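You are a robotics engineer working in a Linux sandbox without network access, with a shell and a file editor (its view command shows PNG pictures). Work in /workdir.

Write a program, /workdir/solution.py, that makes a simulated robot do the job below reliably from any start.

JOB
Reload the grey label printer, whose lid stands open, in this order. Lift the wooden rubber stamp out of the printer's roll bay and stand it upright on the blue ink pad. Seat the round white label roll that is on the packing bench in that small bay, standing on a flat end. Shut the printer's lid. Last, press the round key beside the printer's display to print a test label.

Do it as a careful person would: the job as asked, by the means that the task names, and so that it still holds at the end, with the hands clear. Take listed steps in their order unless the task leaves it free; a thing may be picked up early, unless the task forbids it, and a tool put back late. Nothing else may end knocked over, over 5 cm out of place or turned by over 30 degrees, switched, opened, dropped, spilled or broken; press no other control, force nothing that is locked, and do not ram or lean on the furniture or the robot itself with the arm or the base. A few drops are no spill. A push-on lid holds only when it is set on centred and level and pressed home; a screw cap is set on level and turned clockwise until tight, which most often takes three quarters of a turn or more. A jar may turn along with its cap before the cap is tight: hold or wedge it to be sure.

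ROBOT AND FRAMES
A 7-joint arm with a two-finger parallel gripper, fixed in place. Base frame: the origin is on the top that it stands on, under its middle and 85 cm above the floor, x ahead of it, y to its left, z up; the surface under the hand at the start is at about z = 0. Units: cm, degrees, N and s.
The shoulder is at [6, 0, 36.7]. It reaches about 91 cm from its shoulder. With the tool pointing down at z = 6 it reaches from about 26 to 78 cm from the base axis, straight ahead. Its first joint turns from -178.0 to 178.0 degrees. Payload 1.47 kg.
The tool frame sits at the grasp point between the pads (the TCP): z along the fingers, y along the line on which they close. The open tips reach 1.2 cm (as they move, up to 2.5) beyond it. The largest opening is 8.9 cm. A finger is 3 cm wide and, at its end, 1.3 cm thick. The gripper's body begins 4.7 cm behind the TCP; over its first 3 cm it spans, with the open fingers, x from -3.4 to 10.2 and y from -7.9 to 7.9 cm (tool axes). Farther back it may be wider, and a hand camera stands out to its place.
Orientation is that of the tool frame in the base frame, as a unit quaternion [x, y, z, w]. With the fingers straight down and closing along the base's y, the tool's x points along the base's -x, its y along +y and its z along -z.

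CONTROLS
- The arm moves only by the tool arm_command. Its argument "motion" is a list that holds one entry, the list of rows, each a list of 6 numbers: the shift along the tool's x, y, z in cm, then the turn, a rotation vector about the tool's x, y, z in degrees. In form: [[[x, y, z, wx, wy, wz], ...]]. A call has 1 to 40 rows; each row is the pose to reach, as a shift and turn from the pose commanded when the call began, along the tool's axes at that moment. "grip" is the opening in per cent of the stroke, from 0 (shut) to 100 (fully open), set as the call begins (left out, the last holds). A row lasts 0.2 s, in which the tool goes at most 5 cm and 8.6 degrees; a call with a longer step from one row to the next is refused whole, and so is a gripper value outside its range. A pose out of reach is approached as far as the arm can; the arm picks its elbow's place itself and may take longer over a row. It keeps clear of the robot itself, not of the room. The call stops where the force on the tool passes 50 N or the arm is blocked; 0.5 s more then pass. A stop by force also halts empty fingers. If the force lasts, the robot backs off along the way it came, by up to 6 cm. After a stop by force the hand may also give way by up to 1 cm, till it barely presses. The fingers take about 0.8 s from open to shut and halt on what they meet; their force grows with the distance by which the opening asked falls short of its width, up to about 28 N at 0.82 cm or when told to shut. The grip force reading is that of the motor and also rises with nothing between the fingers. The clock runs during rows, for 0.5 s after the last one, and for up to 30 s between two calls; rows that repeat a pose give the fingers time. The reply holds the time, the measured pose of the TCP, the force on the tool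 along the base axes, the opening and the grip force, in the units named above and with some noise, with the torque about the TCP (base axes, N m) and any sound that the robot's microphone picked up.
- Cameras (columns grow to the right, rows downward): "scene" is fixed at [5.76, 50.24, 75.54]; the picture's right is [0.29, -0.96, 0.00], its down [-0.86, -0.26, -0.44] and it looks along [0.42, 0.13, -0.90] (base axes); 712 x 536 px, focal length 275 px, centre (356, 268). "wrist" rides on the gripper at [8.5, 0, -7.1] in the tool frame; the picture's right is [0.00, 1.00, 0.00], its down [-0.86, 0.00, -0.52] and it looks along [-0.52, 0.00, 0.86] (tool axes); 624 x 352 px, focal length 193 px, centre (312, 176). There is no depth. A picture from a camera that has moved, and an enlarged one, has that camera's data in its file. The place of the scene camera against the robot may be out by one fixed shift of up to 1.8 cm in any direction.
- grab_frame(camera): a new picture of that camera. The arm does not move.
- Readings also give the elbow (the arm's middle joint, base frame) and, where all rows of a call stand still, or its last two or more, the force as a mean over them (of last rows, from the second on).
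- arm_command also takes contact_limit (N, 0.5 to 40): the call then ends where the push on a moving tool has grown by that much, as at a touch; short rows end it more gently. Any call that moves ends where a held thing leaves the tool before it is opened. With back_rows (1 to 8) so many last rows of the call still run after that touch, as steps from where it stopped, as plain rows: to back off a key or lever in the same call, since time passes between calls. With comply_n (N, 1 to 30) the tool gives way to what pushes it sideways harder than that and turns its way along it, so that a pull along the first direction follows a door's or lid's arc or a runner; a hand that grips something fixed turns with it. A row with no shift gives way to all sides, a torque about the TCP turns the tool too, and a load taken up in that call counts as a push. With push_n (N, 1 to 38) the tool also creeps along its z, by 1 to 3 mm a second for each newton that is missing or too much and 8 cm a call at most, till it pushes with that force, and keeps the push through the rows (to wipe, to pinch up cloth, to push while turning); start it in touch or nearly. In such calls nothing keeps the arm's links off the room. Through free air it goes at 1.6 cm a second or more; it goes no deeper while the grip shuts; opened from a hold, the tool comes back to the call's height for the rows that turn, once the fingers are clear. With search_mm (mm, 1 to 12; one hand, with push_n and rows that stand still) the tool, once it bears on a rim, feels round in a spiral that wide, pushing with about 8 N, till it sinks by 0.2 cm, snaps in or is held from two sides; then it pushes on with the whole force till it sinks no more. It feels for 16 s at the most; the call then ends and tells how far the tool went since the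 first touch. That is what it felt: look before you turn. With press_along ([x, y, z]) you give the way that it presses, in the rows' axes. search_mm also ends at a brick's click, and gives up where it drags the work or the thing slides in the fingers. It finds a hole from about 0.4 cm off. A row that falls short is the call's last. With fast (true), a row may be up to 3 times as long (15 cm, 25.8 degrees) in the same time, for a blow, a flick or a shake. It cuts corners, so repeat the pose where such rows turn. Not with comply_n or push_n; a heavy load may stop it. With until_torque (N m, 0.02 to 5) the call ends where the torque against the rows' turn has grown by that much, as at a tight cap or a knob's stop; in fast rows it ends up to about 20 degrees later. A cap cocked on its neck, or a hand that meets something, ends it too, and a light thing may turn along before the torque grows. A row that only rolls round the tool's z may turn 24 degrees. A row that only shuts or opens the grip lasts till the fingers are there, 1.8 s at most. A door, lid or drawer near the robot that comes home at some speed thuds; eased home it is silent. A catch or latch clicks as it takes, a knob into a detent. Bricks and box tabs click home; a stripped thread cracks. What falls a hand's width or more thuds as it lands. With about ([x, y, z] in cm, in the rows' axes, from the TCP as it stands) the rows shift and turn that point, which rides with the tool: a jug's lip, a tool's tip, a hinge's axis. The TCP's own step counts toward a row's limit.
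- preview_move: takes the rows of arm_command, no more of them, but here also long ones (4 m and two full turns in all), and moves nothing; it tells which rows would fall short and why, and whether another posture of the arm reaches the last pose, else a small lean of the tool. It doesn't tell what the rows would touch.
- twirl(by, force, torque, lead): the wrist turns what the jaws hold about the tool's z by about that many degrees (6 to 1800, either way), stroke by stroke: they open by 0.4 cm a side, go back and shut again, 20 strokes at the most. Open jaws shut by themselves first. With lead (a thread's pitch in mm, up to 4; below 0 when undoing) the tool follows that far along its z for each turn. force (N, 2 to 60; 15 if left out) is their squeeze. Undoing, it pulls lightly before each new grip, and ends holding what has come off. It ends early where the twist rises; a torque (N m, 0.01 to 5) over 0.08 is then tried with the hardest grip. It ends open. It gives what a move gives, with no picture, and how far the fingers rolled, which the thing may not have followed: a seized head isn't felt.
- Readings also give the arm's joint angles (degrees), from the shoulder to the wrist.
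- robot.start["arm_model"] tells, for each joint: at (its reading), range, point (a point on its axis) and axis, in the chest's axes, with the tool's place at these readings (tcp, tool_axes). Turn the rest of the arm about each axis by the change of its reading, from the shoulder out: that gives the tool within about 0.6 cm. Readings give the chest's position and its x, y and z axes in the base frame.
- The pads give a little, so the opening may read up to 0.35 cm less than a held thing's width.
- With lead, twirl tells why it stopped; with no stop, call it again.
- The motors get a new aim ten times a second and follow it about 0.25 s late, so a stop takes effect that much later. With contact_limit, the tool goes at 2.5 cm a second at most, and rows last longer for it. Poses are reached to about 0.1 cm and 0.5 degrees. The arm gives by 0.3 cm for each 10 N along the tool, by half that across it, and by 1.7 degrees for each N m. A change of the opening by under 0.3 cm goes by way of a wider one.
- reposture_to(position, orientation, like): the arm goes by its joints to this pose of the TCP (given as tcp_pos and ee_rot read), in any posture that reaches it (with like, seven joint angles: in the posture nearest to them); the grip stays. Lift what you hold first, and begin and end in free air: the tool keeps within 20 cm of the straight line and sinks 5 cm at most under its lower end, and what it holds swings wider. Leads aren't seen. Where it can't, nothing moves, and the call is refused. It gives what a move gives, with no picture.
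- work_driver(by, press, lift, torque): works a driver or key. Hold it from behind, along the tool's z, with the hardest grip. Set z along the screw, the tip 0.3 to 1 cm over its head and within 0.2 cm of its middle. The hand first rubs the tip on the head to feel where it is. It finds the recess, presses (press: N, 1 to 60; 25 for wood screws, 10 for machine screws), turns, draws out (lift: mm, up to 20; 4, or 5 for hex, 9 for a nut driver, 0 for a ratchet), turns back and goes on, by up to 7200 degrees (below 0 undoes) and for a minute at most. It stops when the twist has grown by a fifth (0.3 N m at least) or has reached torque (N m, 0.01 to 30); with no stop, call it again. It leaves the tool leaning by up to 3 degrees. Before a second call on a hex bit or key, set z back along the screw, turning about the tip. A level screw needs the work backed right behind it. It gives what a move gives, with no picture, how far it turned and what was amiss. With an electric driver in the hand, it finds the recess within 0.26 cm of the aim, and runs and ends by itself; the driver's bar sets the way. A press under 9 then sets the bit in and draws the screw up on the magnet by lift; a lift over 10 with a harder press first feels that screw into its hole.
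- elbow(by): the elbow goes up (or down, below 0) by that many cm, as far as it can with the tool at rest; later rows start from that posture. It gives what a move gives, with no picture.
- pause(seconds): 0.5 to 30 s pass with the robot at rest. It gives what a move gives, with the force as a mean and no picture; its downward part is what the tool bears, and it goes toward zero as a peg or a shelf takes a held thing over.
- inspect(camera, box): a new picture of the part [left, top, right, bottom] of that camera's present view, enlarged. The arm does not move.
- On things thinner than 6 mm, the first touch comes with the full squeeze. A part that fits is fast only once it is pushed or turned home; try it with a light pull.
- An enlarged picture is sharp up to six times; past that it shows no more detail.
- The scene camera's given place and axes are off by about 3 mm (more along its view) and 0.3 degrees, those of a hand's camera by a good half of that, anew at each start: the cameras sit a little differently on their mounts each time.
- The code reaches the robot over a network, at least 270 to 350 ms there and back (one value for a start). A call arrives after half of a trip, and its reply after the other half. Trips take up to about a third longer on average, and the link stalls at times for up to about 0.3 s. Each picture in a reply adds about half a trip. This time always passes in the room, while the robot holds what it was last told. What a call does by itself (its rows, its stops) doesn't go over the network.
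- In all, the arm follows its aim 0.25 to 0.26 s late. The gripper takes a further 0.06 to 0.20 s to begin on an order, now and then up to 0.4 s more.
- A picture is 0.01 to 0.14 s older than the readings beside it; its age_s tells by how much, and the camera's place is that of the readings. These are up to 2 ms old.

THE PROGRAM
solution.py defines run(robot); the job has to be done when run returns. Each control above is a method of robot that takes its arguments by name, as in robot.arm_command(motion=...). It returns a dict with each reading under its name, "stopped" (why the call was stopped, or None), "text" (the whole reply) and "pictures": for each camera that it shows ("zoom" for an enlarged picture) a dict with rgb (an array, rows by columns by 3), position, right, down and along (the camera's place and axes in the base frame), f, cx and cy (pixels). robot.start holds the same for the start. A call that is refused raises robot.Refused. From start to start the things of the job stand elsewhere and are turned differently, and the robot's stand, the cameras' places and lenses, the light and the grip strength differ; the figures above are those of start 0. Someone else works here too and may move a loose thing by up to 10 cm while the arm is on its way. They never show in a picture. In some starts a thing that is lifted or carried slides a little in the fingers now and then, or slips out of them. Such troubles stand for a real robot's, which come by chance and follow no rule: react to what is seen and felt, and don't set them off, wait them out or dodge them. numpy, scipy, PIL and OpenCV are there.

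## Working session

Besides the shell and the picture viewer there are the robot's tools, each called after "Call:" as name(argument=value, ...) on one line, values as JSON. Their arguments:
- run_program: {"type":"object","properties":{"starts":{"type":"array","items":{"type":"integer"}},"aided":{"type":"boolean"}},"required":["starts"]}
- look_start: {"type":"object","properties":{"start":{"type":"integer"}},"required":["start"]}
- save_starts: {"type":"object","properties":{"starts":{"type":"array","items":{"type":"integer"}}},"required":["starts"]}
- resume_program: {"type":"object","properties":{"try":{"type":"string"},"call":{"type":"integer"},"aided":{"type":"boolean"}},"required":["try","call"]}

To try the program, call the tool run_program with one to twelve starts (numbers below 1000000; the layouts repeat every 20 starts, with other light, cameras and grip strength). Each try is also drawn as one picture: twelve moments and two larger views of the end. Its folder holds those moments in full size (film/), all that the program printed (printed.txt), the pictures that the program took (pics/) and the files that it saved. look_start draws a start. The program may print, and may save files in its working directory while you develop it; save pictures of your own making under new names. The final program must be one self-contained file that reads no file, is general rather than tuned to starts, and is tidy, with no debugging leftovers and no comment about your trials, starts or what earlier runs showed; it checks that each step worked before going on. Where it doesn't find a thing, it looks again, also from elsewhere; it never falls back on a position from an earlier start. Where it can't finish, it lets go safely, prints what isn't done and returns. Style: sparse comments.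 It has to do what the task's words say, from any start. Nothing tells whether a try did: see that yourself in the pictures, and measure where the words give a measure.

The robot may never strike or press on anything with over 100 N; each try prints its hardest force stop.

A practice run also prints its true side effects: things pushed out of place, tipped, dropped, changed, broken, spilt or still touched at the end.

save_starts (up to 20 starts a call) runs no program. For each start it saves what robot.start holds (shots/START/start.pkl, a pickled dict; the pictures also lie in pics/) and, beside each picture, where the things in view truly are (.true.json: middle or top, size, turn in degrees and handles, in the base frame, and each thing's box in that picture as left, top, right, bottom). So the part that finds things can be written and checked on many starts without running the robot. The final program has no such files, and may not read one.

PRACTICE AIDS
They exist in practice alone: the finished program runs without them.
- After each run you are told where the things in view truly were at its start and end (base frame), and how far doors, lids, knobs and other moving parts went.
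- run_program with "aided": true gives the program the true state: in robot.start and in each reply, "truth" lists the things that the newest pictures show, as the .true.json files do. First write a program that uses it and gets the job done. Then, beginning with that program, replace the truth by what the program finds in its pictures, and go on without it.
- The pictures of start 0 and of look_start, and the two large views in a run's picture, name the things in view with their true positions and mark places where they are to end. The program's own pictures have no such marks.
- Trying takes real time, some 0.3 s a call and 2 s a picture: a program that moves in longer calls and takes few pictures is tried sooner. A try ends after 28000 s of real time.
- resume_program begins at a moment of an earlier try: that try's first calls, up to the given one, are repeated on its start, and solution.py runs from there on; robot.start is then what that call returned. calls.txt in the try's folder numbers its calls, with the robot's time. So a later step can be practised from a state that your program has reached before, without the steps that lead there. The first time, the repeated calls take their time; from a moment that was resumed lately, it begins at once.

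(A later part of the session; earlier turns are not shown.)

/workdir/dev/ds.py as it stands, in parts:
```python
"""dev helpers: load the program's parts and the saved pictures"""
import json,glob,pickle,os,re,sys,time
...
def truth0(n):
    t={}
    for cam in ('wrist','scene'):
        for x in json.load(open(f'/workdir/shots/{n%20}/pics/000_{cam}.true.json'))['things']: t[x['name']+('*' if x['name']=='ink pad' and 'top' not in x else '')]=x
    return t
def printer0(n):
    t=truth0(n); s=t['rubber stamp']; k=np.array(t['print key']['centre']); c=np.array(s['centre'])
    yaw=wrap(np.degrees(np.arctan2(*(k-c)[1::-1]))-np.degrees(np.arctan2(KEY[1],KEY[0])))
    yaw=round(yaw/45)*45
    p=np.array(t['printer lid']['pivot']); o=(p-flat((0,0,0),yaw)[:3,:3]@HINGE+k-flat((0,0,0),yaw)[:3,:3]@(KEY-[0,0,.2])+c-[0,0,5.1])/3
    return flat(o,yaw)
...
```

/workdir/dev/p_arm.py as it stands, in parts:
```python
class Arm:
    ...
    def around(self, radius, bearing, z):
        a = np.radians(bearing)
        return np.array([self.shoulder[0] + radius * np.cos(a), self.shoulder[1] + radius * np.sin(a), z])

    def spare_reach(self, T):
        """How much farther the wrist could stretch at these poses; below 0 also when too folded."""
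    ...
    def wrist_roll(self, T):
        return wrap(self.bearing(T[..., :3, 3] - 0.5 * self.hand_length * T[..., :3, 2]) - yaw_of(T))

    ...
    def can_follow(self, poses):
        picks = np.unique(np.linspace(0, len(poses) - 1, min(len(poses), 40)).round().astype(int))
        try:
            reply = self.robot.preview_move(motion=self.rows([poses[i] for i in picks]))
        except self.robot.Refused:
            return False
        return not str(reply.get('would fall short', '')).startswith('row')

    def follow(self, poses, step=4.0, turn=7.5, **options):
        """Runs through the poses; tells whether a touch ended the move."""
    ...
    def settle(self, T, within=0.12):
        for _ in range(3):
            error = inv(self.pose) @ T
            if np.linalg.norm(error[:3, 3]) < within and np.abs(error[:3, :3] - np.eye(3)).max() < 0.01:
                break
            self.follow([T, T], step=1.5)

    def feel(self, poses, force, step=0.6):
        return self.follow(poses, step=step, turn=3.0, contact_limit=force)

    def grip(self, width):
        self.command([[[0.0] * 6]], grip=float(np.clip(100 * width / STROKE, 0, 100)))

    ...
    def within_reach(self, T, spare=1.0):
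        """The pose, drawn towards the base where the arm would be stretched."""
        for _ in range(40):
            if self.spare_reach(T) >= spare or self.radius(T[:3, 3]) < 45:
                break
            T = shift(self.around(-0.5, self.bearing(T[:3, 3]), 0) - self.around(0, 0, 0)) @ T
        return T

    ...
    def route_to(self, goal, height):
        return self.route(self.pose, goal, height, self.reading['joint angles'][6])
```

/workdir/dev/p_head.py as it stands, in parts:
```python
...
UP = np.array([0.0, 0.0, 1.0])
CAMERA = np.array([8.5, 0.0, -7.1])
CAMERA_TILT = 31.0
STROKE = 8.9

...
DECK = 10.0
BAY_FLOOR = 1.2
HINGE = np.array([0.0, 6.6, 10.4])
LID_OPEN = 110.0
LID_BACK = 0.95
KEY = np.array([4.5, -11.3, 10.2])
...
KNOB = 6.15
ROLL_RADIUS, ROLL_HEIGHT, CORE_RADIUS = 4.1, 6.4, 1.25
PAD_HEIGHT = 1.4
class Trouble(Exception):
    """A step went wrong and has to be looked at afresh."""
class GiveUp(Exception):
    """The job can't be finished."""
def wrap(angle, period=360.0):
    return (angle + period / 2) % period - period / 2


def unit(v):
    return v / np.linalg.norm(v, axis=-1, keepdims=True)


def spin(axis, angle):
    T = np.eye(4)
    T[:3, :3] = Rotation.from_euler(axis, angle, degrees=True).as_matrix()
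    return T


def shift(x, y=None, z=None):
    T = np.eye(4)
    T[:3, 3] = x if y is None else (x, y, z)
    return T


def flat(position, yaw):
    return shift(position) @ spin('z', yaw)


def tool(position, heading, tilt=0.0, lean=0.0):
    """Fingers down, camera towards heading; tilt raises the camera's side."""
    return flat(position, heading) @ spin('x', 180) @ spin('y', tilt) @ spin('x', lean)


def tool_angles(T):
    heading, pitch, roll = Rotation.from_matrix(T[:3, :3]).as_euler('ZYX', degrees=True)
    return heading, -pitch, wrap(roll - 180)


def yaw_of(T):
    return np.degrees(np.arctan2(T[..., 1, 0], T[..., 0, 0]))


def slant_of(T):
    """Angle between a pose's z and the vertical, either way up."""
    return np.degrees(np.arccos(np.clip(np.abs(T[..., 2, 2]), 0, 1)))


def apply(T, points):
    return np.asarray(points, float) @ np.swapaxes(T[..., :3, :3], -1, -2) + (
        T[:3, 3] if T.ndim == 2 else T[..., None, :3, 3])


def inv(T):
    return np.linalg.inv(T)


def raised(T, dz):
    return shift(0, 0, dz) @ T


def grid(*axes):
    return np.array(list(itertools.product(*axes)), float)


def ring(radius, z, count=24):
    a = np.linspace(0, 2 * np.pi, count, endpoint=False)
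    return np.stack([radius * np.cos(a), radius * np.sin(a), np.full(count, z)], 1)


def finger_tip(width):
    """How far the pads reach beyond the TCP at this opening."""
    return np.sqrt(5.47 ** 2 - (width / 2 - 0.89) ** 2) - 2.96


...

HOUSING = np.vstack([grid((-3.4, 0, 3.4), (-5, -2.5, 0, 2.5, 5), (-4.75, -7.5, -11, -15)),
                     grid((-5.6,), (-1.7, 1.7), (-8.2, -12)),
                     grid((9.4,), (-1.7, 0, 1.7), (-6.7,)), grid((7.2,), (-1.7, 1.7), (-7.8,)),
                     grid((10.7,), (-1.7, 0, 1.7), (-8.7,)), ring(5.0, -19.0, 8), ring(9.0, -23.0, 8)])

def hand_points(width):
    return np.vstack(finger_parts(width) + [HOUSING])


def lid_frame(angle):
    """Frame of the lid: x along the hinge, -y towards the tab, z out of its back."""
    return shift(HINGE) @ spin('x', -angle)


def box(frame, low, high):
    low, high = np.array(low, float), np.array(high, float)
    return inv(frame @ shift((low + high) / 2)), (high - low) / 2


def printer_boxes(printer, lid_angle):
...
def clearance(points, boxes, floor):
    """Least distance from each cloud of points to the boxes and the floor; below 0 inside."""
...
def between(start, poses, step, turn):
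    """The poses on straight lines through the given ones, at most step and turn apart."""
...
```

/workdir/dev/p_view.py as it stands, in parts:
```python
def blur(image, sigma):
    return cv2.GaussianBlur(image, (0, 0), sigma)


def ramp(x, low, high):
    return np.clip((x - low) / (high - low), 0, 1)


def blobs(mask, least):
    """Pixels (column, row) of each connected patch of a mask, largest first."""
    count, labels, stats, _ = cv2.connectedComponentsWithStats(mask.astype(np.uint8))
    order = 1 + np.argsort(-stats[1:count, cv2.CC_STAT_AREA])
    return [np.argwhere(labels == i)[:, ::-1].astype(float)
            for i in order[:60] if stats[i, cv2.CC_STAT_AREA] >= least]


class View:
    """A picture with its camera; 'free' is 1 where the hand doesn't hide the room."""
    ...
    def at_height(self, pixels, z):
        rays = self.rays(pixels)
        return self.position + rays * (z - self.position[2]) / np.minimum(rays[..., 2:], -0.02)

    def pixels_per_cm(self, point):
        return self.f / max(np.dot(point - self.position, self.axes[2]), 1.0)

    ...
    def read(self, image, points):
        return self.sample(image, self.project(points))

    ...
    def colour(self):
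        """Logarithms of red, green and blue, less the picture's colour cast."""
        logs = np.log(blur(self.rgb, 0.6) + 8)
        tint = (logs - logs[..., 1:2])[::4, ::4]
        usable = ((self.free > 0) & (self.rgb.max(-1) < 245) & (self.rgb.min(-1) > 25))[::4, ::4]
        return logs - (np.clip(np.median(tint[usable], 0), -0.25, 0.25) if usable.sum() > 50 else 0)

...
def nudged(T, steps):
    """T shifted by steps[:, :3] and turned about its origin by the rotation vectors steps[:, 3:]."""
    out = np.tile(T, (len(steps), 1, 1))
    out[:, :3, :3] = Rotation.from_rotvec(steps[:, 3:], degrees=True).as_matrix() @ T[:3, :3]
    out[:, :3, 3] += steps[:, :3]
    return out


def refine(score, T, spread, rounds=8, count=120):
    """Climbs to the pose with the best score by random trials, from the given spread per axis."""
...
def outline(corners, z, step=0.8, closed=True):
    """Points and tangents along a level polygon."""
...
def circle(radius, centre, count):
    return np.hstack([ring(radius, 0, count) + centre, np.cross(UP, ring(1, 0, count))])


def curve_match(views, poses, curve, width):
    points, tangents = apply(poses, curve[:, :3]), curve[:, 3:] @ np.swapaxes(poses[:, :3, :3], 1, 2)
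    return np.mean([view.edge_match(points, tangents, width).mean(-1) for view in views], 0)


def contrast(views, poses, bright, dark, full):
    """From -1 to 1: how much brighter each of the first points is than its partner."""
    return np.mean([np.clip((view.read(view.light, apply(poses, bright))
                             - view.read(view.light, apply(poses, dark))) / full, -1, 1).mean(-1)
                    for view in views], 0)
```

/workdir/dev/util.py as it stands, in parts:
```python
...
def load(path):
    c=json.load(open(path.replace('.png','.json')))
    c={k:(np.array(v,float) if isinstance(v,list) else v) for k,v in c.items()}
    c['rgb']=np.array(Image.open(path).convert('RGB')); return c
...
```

View /tmp/m1.png

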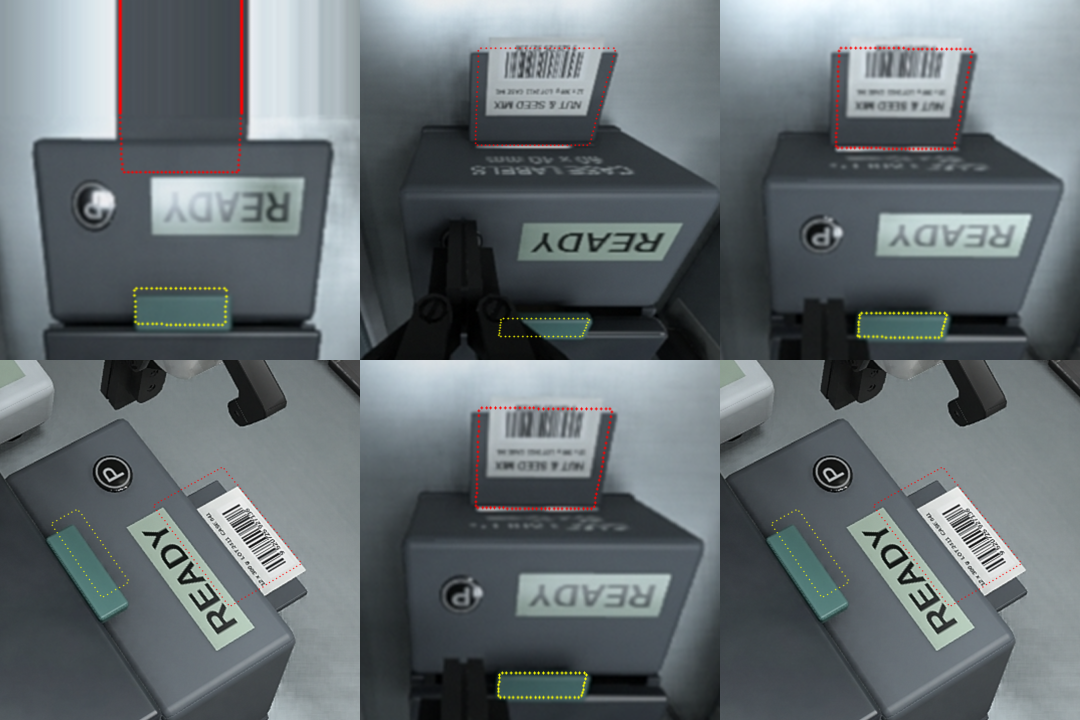

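```bash
cd /workdir; python - <<'E'
s=open('dev/p_head.py').read()
s=s.replace("ROLL_RADIUS, ROLL_HEIGHT, CORE_RADIUS = 4.1, 6.4, 1.25","ROLL_RADIUS, ROLL_HEIGHT, CORE_RADIUS = 4.18, 6.4, 1.27")
s=s.replace("CAMERA_TILT = 31.0\n","")
a=s.index("HOUSING = "); b=s.index("def hand_points")
s=s[:a]+'''HOUSING = np.vstack([grid((-3.4, 3.4), np.linspace(-5, 5, 9), (-4.75,)),
                     grid(np.linspace(-2.3, 2.3, 5), (-5, 0, 5), (-4.75,)),
                     grid((-3.4, 0, 3.4), (-5, 0, 5), (-7.5, -11, -15)),
                     grid((-5.6,), (-1.7, 0, 1.7), (-8.2, -12)),
                     grid((9.4,), (-1.7, 0, 1.7), (-6.7,)), grid((5.0, 7.2), (-1.7, 1.7), (-7.8,)),
                     grid((10.7,), (-1.7, 0, 1.7), (-8.7,)), ring(5.0, -19.0, 8), ring(9.0, -23.0, 8)])


'''+s[b:]
s=s.replace('''def apply(T, points):''','''def turn_between(A, B):
    cosine = ((A[..., :3, :3] * B[..., :3, :3]).sum((-1, -2)) - 1) / 2
    return np.degrees(np.arccos(np.clip(cosine, -1, 1)))


def distance(A, B):
    return np.linalg.norm(A[..., :3, 3] - B[..., :3, 3], axis=-1)


def apply(T, points):''')
open('dev/p_head.py','w').write(s)
E
cat > dev/p_printer.py <<'E'


LID_TAB = [(-2.3, -12.2), (-2.3, -13.9), (2.3, -13.9), (2.3, -12.2)]
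FRONT_EDGES = np.vstack([
    outline([(-6.0, -12.4), (1.5, -12.4), (1.5, -10.0), (-6.0, -10.0)], DECK, 0.5), circle(1.0, KEY, 10),
    outline([(-7.4, -6.5), (-7.4, -14.1), (7.4, -14.1), (7.4, -6.5)], DECK - 0.1, 1.5, False)])
OPEN_EDGES = np.vstack([
    FRONT_EDGES, outline([(-6.6, 5.5), (-6.6, -5.85), (6.6, -5.85), (6.6, 5.5)], DECK, 1.0, False),
    outline([(-7.4, 6.0), (-7.4, -5.5)], DECK, 1.5, False), outline([(7.4, 6.0), (7.4, -5.5)], DECK, 1.5, False)])
SHUT_EDGES = np.vstack([FRONT_EDGES, outline(LID_TAB, 1.1, 0.7, False) + np.r_[HINGE, 0, 0, 0]])
ON_DISPLAY = grid(np.linspace(-5.2, 0.7, 5), (-11.9, -10.4), (DECK,))
BY_DISPLAY = grid(np.linspace(-5.2, 0.7, 5), (-13.2, -8.5), (DECK,))


def printer_score(views, width, edges=OPEN_EDGES):
    return lambda poses: (curve_match(views, poses, edges, width)
                          + 0.15 * contrast(views, poses, ON_DISPLAY, BY_DISPLAY, 0.4))


def fit_printer(views, guess, slack, edges=OPEN_EDGES):
    """The printer's pose near a guess that is about slack cm off, and how well it fits."""
    for width in (0.6, 0.3, 0.1):
        if slack > width:
            guess, quality = refine(printer_score(views, width, edges), guess, (slack,) * 3 + (0, 0, 4 * slack))
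            slack = width
    return guess, quality


def printer_guesses(view):
    """Poses of a printer round each orange spot of a stamp's size, with their scores."""
    guesses = []
    turns = np.array([spin('z', yaw) for yaw in range(0, 360, 6)])
    for pixel in orange_spots(view, 0.0):
        places = [shift(view.at_height(pixel, z + 4.5) + (x, y, -4.5))
                  for z, x, y in grid(np.arange(-10.5, 8, 3.5), (-1.5, 0, 1.5), (-1.5, 0, 1.5))]
        poses = (np.array(places)[:, None] @ turns).reshape(-1, 4, 4)
        scores = printer_score([view], 0.6)(poses)
        for _ in range(2):
            best = poses[scores.argmax()]
            guesses.append(fit_printer([view], best, 0.8))
            scores[turn_between(poses, best) < 30] = -1
    return guesses


def printer_near(view, printer, edges):
    """The best fit of the printer anywhere within 12 cm of where it was."""
    steps = grid(np.arange(-12, 12.1, 1.2), np.arange(-12, 12.1, 1.2), (0,), (0,), (0,), range(-36, 37, 6))
    poses = nudged(printer, steps)
    return fit_printer([view], poses[printer_score([view], 0.6, edges)(poses).argmax()], 0.8, edges)


def lid_looks_shut(view, printer):
    """Whether the lid's teal tab lies on the printer's top."""
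    teal = view.colour[..., 1] - view.colour[..., 0]
    tab = view.read(teal, apply(printer @ lid_frame(0), grid(np.linspace(-1.6, 1.6, 5), (-12.8, -13.3), (1.1,))))
    return np.median(tab) - np.median(view.read(teal, apply(printer, BY_DISPLAY))) > 0.12


def tray_shows_label(view, printer):
    paper = view.read(view.light, apply(printer, grid(np.linspace(-2.4, 2.4, 7), (-16.6, -17.4, -18.2), (4.5,))))
    tray = view.read(view.light, apply(printer, grid(np.linspace(-2.4, 2.4, 7), (-14.8,), (4.5,))))
    top = view.read(view.light, apply(printer, BY_DISPLAY))
    return np.percentile(paper, 70) - max(np.median(tray), np.median(top)) > 0.35
E
python - <<'E'
s=open('/workdir/dev/p_view.py').read()
s+='''

def orange_spots(view, height):
    """Middle pixels of the orange spots within reach that have about the stamp's size."""
    found = []
    for spot in blobs(view.orange * view.free > 0.5, 6):
        middle = view.at_height(spot.mean(0), height + 3)
        scale = view.pixels_per_cm(middle)
        if (3 < len(spot) / scale ** 2 < 120 and np.ptp(spot, axis=0).max() / scale < 24
                and np.linalg.norm(middle) < 115):
            found.append(spot.mean(0))
    return found[:8]
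'''
open('/workdir/dev/p_view.py','w').write(s)
E
cat > dev/p_things.py <<'E'


def box_gap(eye, rays, centre, half):
    """How far each ray from the eye passes a box; below 0 where it hits."""
    half, size = np.array(half, np.float32), np.abs(rays)
    reach = half[[1, 2, 0]] * size[..., [2, 0, 1]] + half[[2, 0, 1]] * size[..., [1, 2, 0]]
    return ((np.abs(np.cross(eye - np.float32(centre), rays)) - reach)
            / np.sqrt(np.maximum(1 - rays ** 2, 1e-4))).max(-1)


def silhouette_score(views, masks, gap, middle, radius, boxes=()):
    """Scores poses of a shape by how well its outline covers a mask; 1 is perfect."""
    windows = []
    step = radius / 17
    spots = grid(range(-17, 18), range(-17, 18))
    spots = spots[np.hypot(*spots.T) <= 17] * step
    for view, (mask, known) in zip(views, masks):
        scale = view.pixels_per_cm(middle)
        sight = unit(middle - view.position)
        across = unit(np.cross(view.axes[1], sight))
        points = middle + spots @ [across, np.cross(sight, across)]
        rays = unit(points - view.position)
        seen = view.read(blur(mask, 0.4 * step * scale), points)
        weight = view.read(blur(known, 0.4 * step * scale), points) ** 3
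        if boxes:
            way = points[:, None] - rays[:, None] * np.arange(3.0, 25.0, 0.7)[:, None]
            weight *= (clearance(way, boxes, -np.inf) > 0.15) | (seen > 0.5)
        keep = weight > 0.05
        windows.append((view.position, rays[keep].astype(np.float32), seen[keep], weight[keep],
                        np.float32(np.hypot(0.4 * step, 0.9 / scale))))
    area = sum(seen ** 2 @ weight for _, _, seen, weight, _ in windows)

    def score(poses):
        if area * step ** 2 < 4.0 * len(views):
            return np.zeros(len(poses))
        wrong, turns = 0.0, poses[:, :3, :3].astype(np.float32)
        for eye, rays, seen, weight, soft in windows:
            eyes = (eye - poses[:, None, :3, 3]).astype(np.float32) @ turns
            wrong += (0.5 - 0.5 * np.tanh(0.85 * gap(eyes, rays @ turns) / soft) - seen) ** 2 @ weight
        return 1 - wrong / area
    return score


class Thing:
    """Something on the bench; its pose is None while it isn't known."""
    pose = None

    def middle(self, pose=None):
        return apply(self.pose if pose is None else pose, self.centre)

    def boxes(self, pose=None):
        return [box(self.pose if pose is None else pose, low, high) for low, high in self.blocks]

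    def fit(self, views, guess, slack, boxes=(), height=True):
        """Shifts and turns a guess, its slant kept, to where the views show the thing."""
        for spread in (slack, 0.25):
            guess, quality = self.adjust(self.score(views, guess, spread, boxes), guess,
                                         (spread, spread, spread * height, 0, 0, 10 * spread))
        return guess, quality

    def adjust(self, score, guess, spread):
        to_middle = shift(self.centre)
        T, quality = refine(lambda poses: score(poses @ inv(to_middle)), guess @ to_middle, spread, 7, 72)
        return T @ inv(to_middle), quality


class Pad(Thing):
    name = 'ink pad'
    centre = (0, 0, 0)
    blocks = [((-5.5, -10.9, -PAD_HEIGHT), (5.5, 10.9, 0.2))]
    half = np.array([4.9, 3.0])
    good = 0.85

    def score(self, views, guess, slack, boxes):
        masks = [(view.blue, view.free * (1 - cv2.dilate(view.orange, np.ones((7, 7))))) for view in views]
        return silhouette_score(views, masks, lambda eye, rays: box_gap(eye, rays, (0, 0, 0), (*self.half, 0)),
                                guess[:3, 3], 7.0 + 2 * slack, boxes)

    def guesses(self, view, bench, boxes):
        found = []
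        for spot in blobs(view.blue * view.free > 0.5, 10):
            points = view.at_height(spot, bench + PAD_HEIGHT)
            spread = np.sqrt(12 * np.abs(np.linalg.eigvalsh(np.cov(points[:, :2].T))))
            if 1.5 < spread[0] < 9.0 and 4.0 < spread[1] < 14.0:
                poses = np.array([flat(points.mean(0), yaw) for yaw in range(0, 180, 10)])
                best = poses[self.score([view], poses[0], 1.0, boxes)(poses).argmax()]
                found.append(self.fit([view], best, 1.0, boxes, height=False))
        return found


class Stamp(Thing):
    name = 'stamp'
    centre = (0, 0, 3.3)
    blocks = [((-3.1, -1.6, 0), (3.1, 1.6, 1.9)), ((-1.55, -1.55, 1.9), (1.55, 1.55, 7.8))]
    hull = np.vstack([grid((-3.1, 0, 3.1), (-1.6, 1.6), (0, 1.9)), ring(1.55, KNOB, 8), (0, 0, 7.8)])
    handle = [(2.1, 0.92), (2.8, 0.8), (3.6, 0.75), (4.3, 0.88), (5.0, 1.18), (5.6, 1.42), (6.2, 1.55)]
    attitudes = ([spin('z', yaw) for yaw in range(0, 180, 20)],
                 [flat((0, 0, 1.6), yaw) @ spin('x', 90) for yaw in range(0, 360, 20)],
                 [flat((0, 0, 3.3), yaw) @ spin('y', 100) for yaw in range(0, 360, 20)])
    good = 0.8
    opening = 5.5
    widths = (1.3, 3.6)
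    slide = 0.0
    # Where the pads close, where that lies from the TCP, and what such a hold costs.
    holds = [((0, 0, KNOB), (x, 0, z), 0.5 * abs(x) + 0.25 * z) for x in (-0.8, 0, 0.8) for z in (0.3, 1.2)]

    def gap(self, eye, rays):
        gap = box_gap(eye, rays, (0, 0, 1.1), (3.08, 1.58, 0.78))
        # The paper strip on a long side doesn't show as wood.
        side = eye[..., 1]
        length = (np.sign(side) * 1.58 - side) / np.where(np.abs(rays[..., 1]) < 1e-4, 1e-4, rays[..., 1])
        x, z = (eye[..., i] + length * rays[..., i] for i in (0, 2))
        paper = np.minimum(2.6 - np.abs(x), (1.7 - z) * np.abs(rays[..., 1]))
        gap = np.where((np.abs(side) > 1.6) & (length > 0) & (z > -2), np.maximum(gap, paper), gap)
        moment = np.cross(eye, rays)
        for height, radius in self.handle:
            miss = np.sqrt((moment[..., 0] + height * rays[..., 1]) ** 2
                           + (moment[..., 1] - height * rays[..., 0]) ** 2 + moment[..., 2] ** 2)
            gap = np.minimum(gap, miss - radius)
        return gap

    def score(self, views, guess, slack, boxes):
        masks = []
        for view in views:
            wood = view.orange > 0.5
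            highlights = (ndimage.binary_fill_holes(wood) & ~wood).astype(np.float32)
            known = np.maximum(view.free, cv2.erode(view.orange, np.ones((3, 3))))
            masks.append((view.orange, known * (1 - cv2.dilate(highlights, np.ones((3, 3))))))
        return silhouette_score(views, masks, self.gap, self.middle(guess), 6.2 + 2 * slack, boxes)

    def guesses(self, view, bench, boxes):
        found = []
        for pixel in orange_spots(view, bench):
            for attitudes in self.attitudes:
                tries = []
                for support in (0.5, 5.0, DECK):
                    middles = [self.middle(T) for T in attitudes]
                    place = view.at_height(pixel, bench + support + middles[0][2])
                    poses = np.array([shift(place - m) @ T for m, T in zip(middles, attitudes)])
                    scores = self.score([view], poses[0], 0.5, ())(poses)
                    tries.append((scores.max(), poses[scores.argmax()]))
                rough, best = max(tries, key=lambda t: t[0])
                if rough > 0.2:
                    found.append(self.fit([view], best, 1.0, boxes))
        return found


class Roll(Thing):
    name = 'roll'
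    centre = (0, 0, ROLL_HEIGHT / 2)
    blocks = [((-x, -y, 0), (x, y, ROLL_HEIGHT)) for x, y in ((4.15, 1.7), (3.2, 3.2), (1.7, 4.15))]
    hull = np.vstack([ring(ROLL_RADIUS, z, 16) for z in (0, ROLL_HEIGHT)])
    over = shift(0, 0, ROLL_HEIGHT) @ spin('x', 180)
    face = circle(ROLL_RADIUS, (0, 0, ROLL_HEIGHT), 28)
    core = circle(CORE_RADIUS, (0, 0, ROLL_HEIGHT), 14)
    flank = np.vstack([circle(ROLL_RADIUS, (0, 0, 0), 28)[np.r_[-4:5]],
                       np.hstack([grid((0.9,), (-4.08, 4.08), np.linspace(0.6, 5.8, 5)), np.tile(UP, (10, 1))])])
    good = 0.42
    opening = STROKE
    widths = (7.3, 8.65)
    slide = 3.0
    holds = [((0, 0, z), (0, 0, 0), cost) for z, cost in ((5.5, 0), (4.6, 0.3), (1.8, 0.3), (0.9, 0))]

    def match(self, view, poses, width):
        eye = ((view.position - poses[:, None, :3, 3]) @ poses[:, :3, :3])[:, 0]
        facing = poses.copy()
        facing[:, :3, :3] @= Rotation.from_rotvec(np.arctan2(eye[:, 1], eye[:, 0])[:, None] * UP).as_matrix()
        facing[eye[:, 2] < ROLL_HEIGHT / 2] @= self.over
        beyond = np.abs(eye[:, 2] - ROLL_HEIGHT / 2) - ROLL_HEIGHT / 2
        end_on = ramp(beyond / np.linalg.norm(eye, axis=1), 0.1, 0.3)
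        side_on = ramp(np.hypot(eye[:, 0], eye[:, 1]), 6.0, 14.0)
        paper = view.read(view.light, apply(facing, ring(2.6, ROLL_HEIGHT, 12)))
        hole = view.read(view.light, apply(facing, ring(0.6, ROLL_HEIGHT, 5)))
        darker = np.clip((np.sort(paper, -1)[:, 1] - np.sort(hole, -1)[:, 3]) / 0.7, -1, 1)
        return (0.35 * curve_match([view], facing, self.face, width)
                + end_on * (0.3 * curve_match([view], facing, self.core, width) + 0.2 * darker)
                + side_on * 0.15 * curve_match([view], facing, self.flank, width))

    def score(self, views, guess, slack, boxes):
        return lambda poses: np.mean([self.match(view, poses, max(0.1, 0.3 * slack)) for view in views], 0)

    def cores(self, view, bench):
        """Pixels of the dark spots on a light ground that could be the roll's core."""
        found = []
        light = blur(view.light, 0.7)
        for size in (9, 17, 33, 65):
            dent = cv2.morphologyEx(light, cv2.MORPH_BLACKHAT, np.ones((size, size), np.uint8))
            for spot in blobs(dent * view.free > 0.45, size ** 2 // 40 + 2):
                pixel, length = spot.mean(0), np.ptp(spot, axis=0).max() + 1
                scale = view.pixels_per_cm(view.at_height(pixel, bench + ROLL_HEIGHT))
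                if 1.2 < length / scale < 6.5 and len(spot) > 0.25 * length ** 2 and all(
                        np.linalg.norm(pixel - other) > 2 for other in found):
                    found.append(pixel)
        return found

    def guesses(self, view, bench, boxes):
        found = []
        for pixel in self.cores(view, bench):
            middle = view.at_height(pixel, bench + ROLL_RADIUS)
            towards = np.degrees(np.arctan2(*(view.position - middle)[1::-1]))
            standing = [shift(view.at_height(pixel, bench + z + ROLL_HEIGHT)) for z in (0, 2, 5, DECK)]
            lying = [flat(middle, towards + turn) @ spin('y', 90) for turn in range(-70, 71, 10)]
            poses = np.array(standing + lying) @ shift(0, 0, -ROLL_HEIGHT)
            scores = self.match(view, poses, 0.3)
            found.append((scores.max(), poses[scores.argmax()]))
        return [self.fit([view], pose, 0.7) for _, pose in sorted(found, key=lambda f: -f[0])[:3]]
E
cat > dev/p_plan.py <<'E'


HOLD_TILTS = (0, 8, -8, 15, -15, 22, -22, 30, -30, 38, -38, 45, -45, 53, 62, 72)


class Planner:
    """Chooses poses of the tool among the boxes of what stands about."""

    def __init__(self, arm, boxes, floor, blocked):
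        self.arm, self.boxes, self.floor, self.blocked = arm, boxes, floor, blocked

    def strain(self, poses):
        """What it costs the arm to be at these poses; infinite where it can't be."""
        spare, roll = self.arm.spare_reach(poses), np.abs(self.arm.wrist_roll(poses))
        tilt = turn_between_axes(poses[..., :3, 2], -UP)
        cost = (tilt / 30) ** 2 + 1.5 * ramp(spare, 3.0, 0.3) ** 2 + 0.7 * (roll / 180) ** 2
        for T in self.blocked:
            cost = cost + 8.0 * ((distance(poses, T) < 3) & (turn_between(poses, T) < 25))
        return np.where((spare > 0.3) & (roll < 165) & (tilt < 80), cost, np.inf)

    def room(self, poses, points):
        return clearance(apply(poses, points), self.boxes, self.floor)

    def crowding(self, poses, width):
        gap = self.room(poses, hand_points(width))
        return np.where(gap > 0.3, 2.0 * ramp(gap, 2.0, 0.3) ** 2, np.inf)

    def grasps(self, thing, pose):
        """The holds with a level closing line that the arm can take, with their costs."""
        if slant_of(pose) < 20:
            headings = yaw_of(pose) + np.arange(0, 360, 10)
        else:
            headings = np.degrees(np.arctan2(pose[1, 2], pose[0, 2])) + np.array([0, 180])
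        turns = np.array([tool((0, 0, 0), heading, tilt) for heading in headings for tilt in HOLD_TILTS])
        poses = np.concatenate([shift(apply(pose, point)) @ turns @ inv(shift(offset))
                                for point, offset, _ in thing.holds])
        costs = np.repeat([hold[2] for hold in thing.holds], len(turns)) + self.strain(poses)
        inside = apply(inv(poses) @ pose, thing.hull)
        costs[((inside[..., 2] < -4.1) & (np.abs(inside[..., 0]) < 4.5)).any(-1)] = np.inf
        poses, costs = poses[np.isfinite(costs)], costs[np.isfinite(costs)]
        costs += self.crowding(poses, thing.opening)
        if thing.slide and slant_of(pose) < 20:
            costs = np.maximum(costs, self.crowding(backed(poses, thing.slide), thing.opening))
        return poses[np.isfinite(costs)], costs[np.isfinite(costs)]

    def placement(self, thing, holds, hold_costs, goals, goal_costs):
        """The cheapest way to stand a thing at one of the goals: cost, index of the hold, tool pose.

        A hold is the thing's pose in the tool frame.
        """
        best = (np.inf, None, None)
        if len(holds) and len(goals):
            poses = (goals[None] @ inv(holds)[:, None]).reshape(-1, 4, 4)
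            costs = np.add.outer(hold_costs, goal_costs).ravel() + self.strain(poses)
            order = np.argsort(costs)[:8000]
            for part in np.array_split(order, 1 + len(order) // 200):
                if costs[part[0]] >= best[0]:
                    break
                total = costs[part] + self.crowding(poses[part], thing.opening)
                if total.min() < best[0]:
                    best = (total.min(), part[total.argmin()] // len(goals), poses[part[total.argmin()]])
        return best

    def transfer(self, thing, pose, goals, goal_costs):
        """The cheapest grasp from which a goal can be reached: cost, grasp, tool pose at the goal."""
        grasps, costs = self.grasps(thing, pose)
        cost, index, place = self.placement(thing, inv(grasps) @ pose, costs, goals, goal_costs)
        return cost, None if index is None else grasps[index], place

    def viewpoint(self, point, reach, slant, carried, apart):
        """A pose from which the hand's camera sees a point at about that slant, away from earlier views."""
        poses, costs = [], []
        for heading, tilt, aside in grid(range(0, 360, 15), (0, 12, 24, 36, 48), (4, 14, 24)):
            T = tool((0, 0, 0), heading, tilt)
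            sight = apply(T @ spin('y', -aside), UP)
            poses.append(shift(point - reach * sight - apply(T, CAMERA)) @ T)
            costs.append(((turn_between_axes(sight, -UP) - slant) / 14) ** 2 + ((aside - 14) / 16) ** 2)
        poses, here = np.array(poses), self.arm.pose
        eyes = apply(poses, [CAMERA])[:, 0]
        costs = (np.array(costs) + 0.4 * self.strain(poses) + distance(poses, here) / 30
                 + np.abs(self.arm.wrist_roll(poses) - self.arm.reading['joint angles'][6]) / 100)
        costs[self.room(poses, np.vstack([hand_points(self.arm.width), carried])) < 3.0] = np.inf
        lines = point + (eyes - point)[:, None] * np.linspace(0.15, 0.9, 25)[:, None]
        costs += 6.0 * ramp(clearance(lines, self.boxes, -np.inf), 2.0, 0.0)
        for view in apart:
            costs += 10.0 * ramp(np.linalg.norm(eyes - view.position, axis=1), 0.45 * reach, 0.0) ** 0.5
        return poses[costs.argmin()] if np.isfinite(costs.min()) else None

    def route(self, start, goal, points, lowest, roll=None):
        """The lowest way from start to goal that keeps the points clear of the boxes."""
        for height in self.floor + np.arange(lowest, 50, 3):
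            path = self.arm.route(start, goal, height, roll)
            gaps = self.room(np.array([start] + path), points)
            if gaps.min() > min(1.5, gaps[0] - 0.3, gaps[-1] - 0.3):
                break
        return path

    def lid_stroke(self, printer):
        """Poses that bring the shut fingers down behind the open lid and push it over."""
        best, hand = (np.inf, None), hand_points(0)
        swing = [box for angle in (110, 100, 90, 80) for box in printer_boxes(printer, angle)[-2:]]
        for heading, tilt, x in grid(range(0, 360, 15), (0, 12, 24, 36), (0, -3.5, 3.5)):
            turn = tool((0, 0, 0), yaw_of(printer) + heading, tilt) @ shift(0, 0, -finger_tip(0))
            starts = np.array([shift(apply(printer, (x, y, 20.3))) @ turn for y in np.arange(13.0, 20, 0.5)])
            free = np.minimum(self.room(starts, hand), self.room(raised(starts, 2.0), hand)) > 1.0
            if not free.any():
                continue
            first = starts[free.argmax()]
            stroke = [raised(first, 7), first] + [shift(apply(printer, (x, y, z))) @ turn
                                                  for y, z in ((6.0, 20.6), (2.0, 19.8), (-1.0, 18.0))]
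            cost = (self.strain(np.array(stroke)).max() + 0.1 * abs(x)
                    + 0.5 * abs(np.sin(np.radians(2 * heading))))
            if cost < best[0] and clearance(apply(np.array(between(first, stroke[2:], 2, 9)), HOUSING),
                                            swing, self.floor).min() > 0.7:
                best = (cost, stroke)
        return best[1]

    def poke(self, point):
        """The pose in which the shut fingers' tips come down on a point."""
        poses = np.array([tool(point, heading, tilt) @ shift(0, 0, -finger_tip(0))
                          for heading in range(0, 360, 15) for tilt in (0, 10, 20)])
        costs = (4 * self.strain(poses) + self.crowding(raised(poses, 2.0), 0)
                 + np.abs(self.arm.wrist_roll(poses) - self.arm.reading['joint angles'][6]) / 100)
        return poses[costs.argmin()] if np.isfinite(costs.min()) else None
E
python - <<'E'
s=open('/workdir/dev/p_head.py').read()
s=s.replace('''def distance(A, B):''','''def turn_between_axes(a, b):
    return np.degrees(np.arccos(np.clip((a * b).sum(-1), -1, 1)))


def distance(A, B):''')
s=s.replace('''def grid(*axes):''','''def backed(T, length):
    """Tool poses drawn back on the level, away from the camera's side."""
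    out = np.array(T)
    out[..., :2, 3] -= length * unit(T[..., :2, 0])
    return out


def grid(*axes):''')
open('/workdir/dev/p_head.py','w').write(s)
E
cat > dev/p_job.py <<'E'


class Job:
    def __init__(self, robot):
        self.robot, self.arm = robot, Arm(robot)
        self.pad, self.stamp, self.roll = Pad(), Stamp(), Roll()
        self.printer = None
        self.lid = LID_OPEN
        self.held = self.hold = None
        self.rest = None
        self.blocked = []
        self.views = []

    @property
    def bench(self):
        return self.printer[2, 3]

    def planner(self, without=None):
        if self.printer is None:
            return Planner(self.arm, [], 0.0, self.blocked)
        boxes = printer_boxes(self.printer, self.lid)
        for thing in (self.pad, self.stamp, self.roll):
            if thing.pose is not None and thing is not without and thing is not self.held:
                boxes += thing.boxes()
        return Planner(self.arm, boxes, self.bench, self.blocked)

    def carried(self):
        return np.zeros((0, 3)) if self.held is None else apply(self.hold, self.held.hull)

    # Looking

    def look(self):
        picture = self.robot.grab_frame(camera='wrist')['pictures']['wrist']
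        self.views = self.views[-7:] + [View(picture, self.arm.pose, self.arm.width)]
        return self.views[-1]

    def overview(self):
        return View(self.robot.grab_frame(camera='scene')['pictures']['scene'])

    def go(self, goal, lowest=20.0):
        points = np.vstack([hand_points(self.arm.width), self.carried()])
        path = self.planner().route(self.arm.pose, goal, points, lowest, self.arm.reading['joint angles'][6])
        self.arm.follow(path, step=4.0 if self.held is None else 3.0)

    def look_at(self, point, reach=27.0, slant=8.0, apart=()):
        for extra in (0, 6, 14, 24):
            pose = self.planner().viewpoint(np.array(point), reach + extra, slant, self.carried(), apart)
            if pose is not None:
                self.go(pose, lowest=20.0 if self.printer is not None else 36.0)
                break
        return self.look()

    def find_printer(self):
        """Tries the likeliest guess from near by; with none left, looks round from further places."""
        arm, start = self.arm, self.robot.start['pictures']
        guesses = printer_guesses(View(start['scene'])) + printer_guesses(View(start['wrist'], arm.pose, arm.width))
        bearings = [wrap(arm.bearing(arm.pose[:3, 3]) + turn) for turn in (0, 35, -35, 70, -70, -105, 105)]
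        bearings = [bearing for bearing in bearings if abs(bearing) < 130]
        for _ in range(16):
            guesses = sorted((g for g in guesses if g[1] > 0.4 and arm.radius(g[0][:3, 3]) < 85), key=lambda g: g[1])
            if guesses:
                self.printer = guess = guesses.pop()[0]
                views = [self.look_at(apply(guess, (0, -3, 7)), 32)]
                self.printer, quality = fit_printer(views, guess, 1.5)
                if quality < 0.45:
                    self.printer, quality = printer_near(views[0], guess, OPEN_EDGES)
                if quality > 0.45:
                    views.append(self.look_at(apply(self.printer, (0, -3, 7)), 28, apart=views))
                    self.printer, quality = fit_printer(views, self.printer, 0.5)
                    if quality > 0.45:
                        return
                self.printer = None
                guesses = [g for g in guesses if distance(g[0], guess) > 4 or turn_between(g[0], guess) > 20]
            elif bearings:
                bearing = bearings.pop(0)
                self.go(tool(arm.around(50, bearing, 40), bearing, 25), lowest=38)
                guesses = printer_guesses(self.look()) + printer_guesses(self.overview())
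        raise GiveUp('the printer was not found')

    def check_printer(self, view=None):
        """Makes sure that the printer stands where it did, and follows it if not."""
        edges = OPEN_EDGES if self.lid else SHUT_EDGES
        if view is not None:
            pose, quality = fit_printer([view], self.printer, 0.25, edges)
            if quality > 0.33 and distance(pose, self.printer) < 0.8:
                return
        views = []
        for _ in range(4):
            views = views[-1:] + [self.look_at(apply(self.printer, (0, -6, DECK)), 26, apart=views[-1:])]
            pose, quality = fit_printer(views, self.printer, 0.5, edges)
            if quality > 0.45 and distance(pose, self.printer) < 0.6:
                return
            if quality < 0.45:
                views = views[-1:]
                pose, quality = printer_near(views[0], self.printer, edges)
            if quality > 0.45:
                self.printer = pose
        raise Trouble('the printer is not seen clearly')

    def sightings(self, thing, view, least=0.85):
        """Where a view suggests that the thing is, the likeliest first."""
        found = thing.guesses(view, self.bench, printer_boxes(self.printer, self.lid))
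        return [pose for pose, quality in sorted(found, key=lambda f: -f[1])
                if quality > least * thing.good and self.arm.radius(pose[:3, 3]) < 95
                and -1.5 < thing.middle(pose)[2] - self.bench < 20]

    def places_to_search(self, thing):
        if thing.pose is not None:
            yield thing.middle()
        for view in self.views[:-3:-1]:
            yield from (thing.middle(pose) for pose in self.sightings(thing, view, 1.0)[:1])
        for x, y in ((10, -32), (0, -3), (32, -32), (-14, -32), (10, -52), (20, -8), (-16, -8), (0, 18)):
            yield from (thing.middle(pose) for pose in self.sightings(thing, self.overview())[:2])
            yield apply(self.printer, (x, y, 6))

    def locate(self, thing):
        """Finds a thing and measures its pose from two sides."""
        boxes = printer_boxes(self.printer, self.lid)
        for place in self.places_to_search(thing):
            thing.pose = None
            view = self.look_at(place)
            for guess in self.sightings(thing, view)[:1]:
                if np.linalg.norm(thing.middle(guess) - place) > 9:
                    view = self.look_at(thing.middle(guess))
                views = [view, self.look_at(thing.middle(guess), slant=14, apart=[view])]
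                near = [pose for pose in self.sightings(thing, views[1]) + [guess]
                        if np.linalg.norm(thing.middle(pose) - thing.middle(guess)) < 6]
                pose, quality = max((thing.fit(views, pose, 0.7, boxes, thing is not self.pad) for pose in near),
                                    key=lambda f: f[1])
                if thing is not self.pad:
                    free = thing.adjust(thing.score(views, pose, 0.3, boxes), pose, (0.3, 0.3, 0.3, 8, 8, 3))
                    if free[1] > quality + 0.025:
                        pose, quality = free
                if quality > thing.good:
                    thing.pose = pose
                    return
        raise GiveUp(f'the {thing.name} was not found')

    def track(self, thing, view):
        """Follows a thing in a new view; tells how far it has moved, or None if it isn't seen."""
        boxes = printer_boxes(self.printer, self.lid)
        before = thing.middle()
        pose, quality = thing.fit([view], thing.pose, 0.4, boxes, height=False)
        if quality < thing.good:
            near = [T for T in self.sightings(thing, view, 1.0) if np.linalg.norm(thing.middle(T) - before) < 15]
            if not near:
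                return None
            pose = near[0]
        thing.pose = pose
        return np.linalg.norm(thing.middle() - before)

    def notice(self, view, things):
        """Keeps up with neighbours that may have been moved."""
        for thing in things:
            if thing.pose is None:
                thing.pose = next(iter(self.sightings(thing, view, 1.1)), None)
            elif thing is not self.held:
                before = thing.pose
                if (self.track(thing, view) or 0) < 1.5:
                    thing.pose = before

    def measure_hold(self, view):
        """Finds how the held thing sits between the fingers."""
        thing, hand = self.held, self.arm.pose
        for slack in (0.3, 0.8):
            score = thing.score([view], hand @ self.hold, slack, ())
            pinch = shift(np.array([0, 0, 1]) * apply(inv(self.hold), (0, 0, 0.6)))
            T, quality = refine(lambda poses: score(hand @ poses @ inv(pinch)), self.hold @ pinch,
                                np.array([1, 0.3, 1, 6, 15, 20]) * slack, 9, 90)
            if quality > thing.good:
                self.hold = T @ inv(pinch)
                return True
        return False

    # Moving things

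    def on_pad(self, poses):
        """How far inside the pad's edge the stamp's rubber is at these poses."""
        corners = apply(inv(self.pad.pose) @ poses, grid((-2.9, 2.9), (-1.4, 1.4), (0,)))
        return (self.pad.half - np.abs(corners[..., :2])).min((-1, -2))

    def goals(self, thing):
        """The poses in which a thing may end, with their costs."""
        if thing is self.stamp:
            poses = np.array([self.pad.pose @ flat((x, y, 0), turn + half) for x, y, turn, half in
                              grid((-1, 0, 1), (-0.7, 0, 0.7), (-12, -6, 0, 6, 12), (0, 180))])
            margin = self.on_pad(poses)
            return poses[margin > 0.5], 2.0 * (margin.max() - margin[margin > 0.5])
        poses = [self.printer @ flat((0, 0, BAY_FLOOR), yaw) @ end
                 for yaw in range(0, 360, 5) for end in (np.eye(4), thing.over)]
        return np.array(poses), np.zeros(len(poses))

    def is_placed(self, thing):
        if slant_of(thing.pose) > 10:
            return False
        if thing is self.stamp:
            return (thing.pose[2, 2] > 0 and self.on_pad(thing.pose) > -0.3
                    and abs(thing.pose[2, 3] - self.pad.pose[2, 3]) < 1.2)
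        offset = apply(inv(self.printer), thing.middle()) - (0, 0, BAY_FLOOR + ROLL_HEIGHT / 2)
        return bool((np.abs(offset) < (3.0, 2.3, 1.2)).all())

    def free_spot(self, thing):
        """A bare piece of bench in front of the printer where a thing can be set down and taken anew."""
        spots = apply(self.printer, grid(range(-12, 31, 3), range(-46, -23, 3), (0,)))
        patches = spots[:, None] + np.vstack([ring(radius, 0, 5 * radius) for radius in range(1, 8)])
        clutter, seen = np.zeros(len(spots)), np.zeros(len(spots), bool)
        for view in self.views:
            visible = view.read(view.free, patches).min(-1) > 0.5
            edges = np.linalg.norm(view.read(view.edges(1.5), patches), axis=-1)
            clutter = np.maximum(clutter, visible * (edges > 0.45).mean(-1))
            seen |= visible
        gap = clearance(spots[:, None] + UP, self.planner(thing).boxes, -np.inf)
        costs = (60 * clutter + 5 * ~seen + 6 * ramp(gap, 12, 4) ** 2
                 + (np.abs(self.arm.radius(spots) - 52) / 14) ** 2 + np.linalg.norm(spots - thing.middle(), axis=1) / 30)
        for T in self.blocked:
            costs += 5 * (np.linalg.norm(spots[:, :2] - T[:2, 3], axis=1) < 7)
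        return spots[costs.argmin()]

    def rests(self, thing, spot):
        poses = [flat(spot, yaw) for yaw in range(0, 360, 30)]
        return np.array(poses + [T @ thing.over for T in poses] if thing is self.roll else poses)

    def choose_grasp(self, thing):
        """The grasp to take; where no hold suits both ends, the thing gets a rest on the bench between."""
        planner, goals = self.planner(thing), self.goals(thing)
        cost, grasp, _ = planner.transfer(thing, thing.pose, *goals)
        self.rest = None
        if cost > 4.5:
            spot = self.free_spot(thing)
            rests = self.rests(thing, spot)
            onward = [planner.transfer(thing, T, *goals)[0] for T in rests[:1 if thing is self.roll else 6]]
            options = [(rests, np.resize(onward, len(rests)) + 1.5)]
            if not np.isfinite(cost) and slant_of(thing.pose) > 20:
                lowest = apply(thing.pose, thing.hull)[:, 2].min()
                laid = shift(-thing.middle() * (1, 1, 0) - lowest * UP) @ thing.pose
                laid = np.array([flat(spot, yaw) @ laid for yaw in range(0, 360, 20)])
                options.append((laid, 12.0 + np.array([planner.transfer(thing, T, rests, np.zeros(len(rests)))[0]
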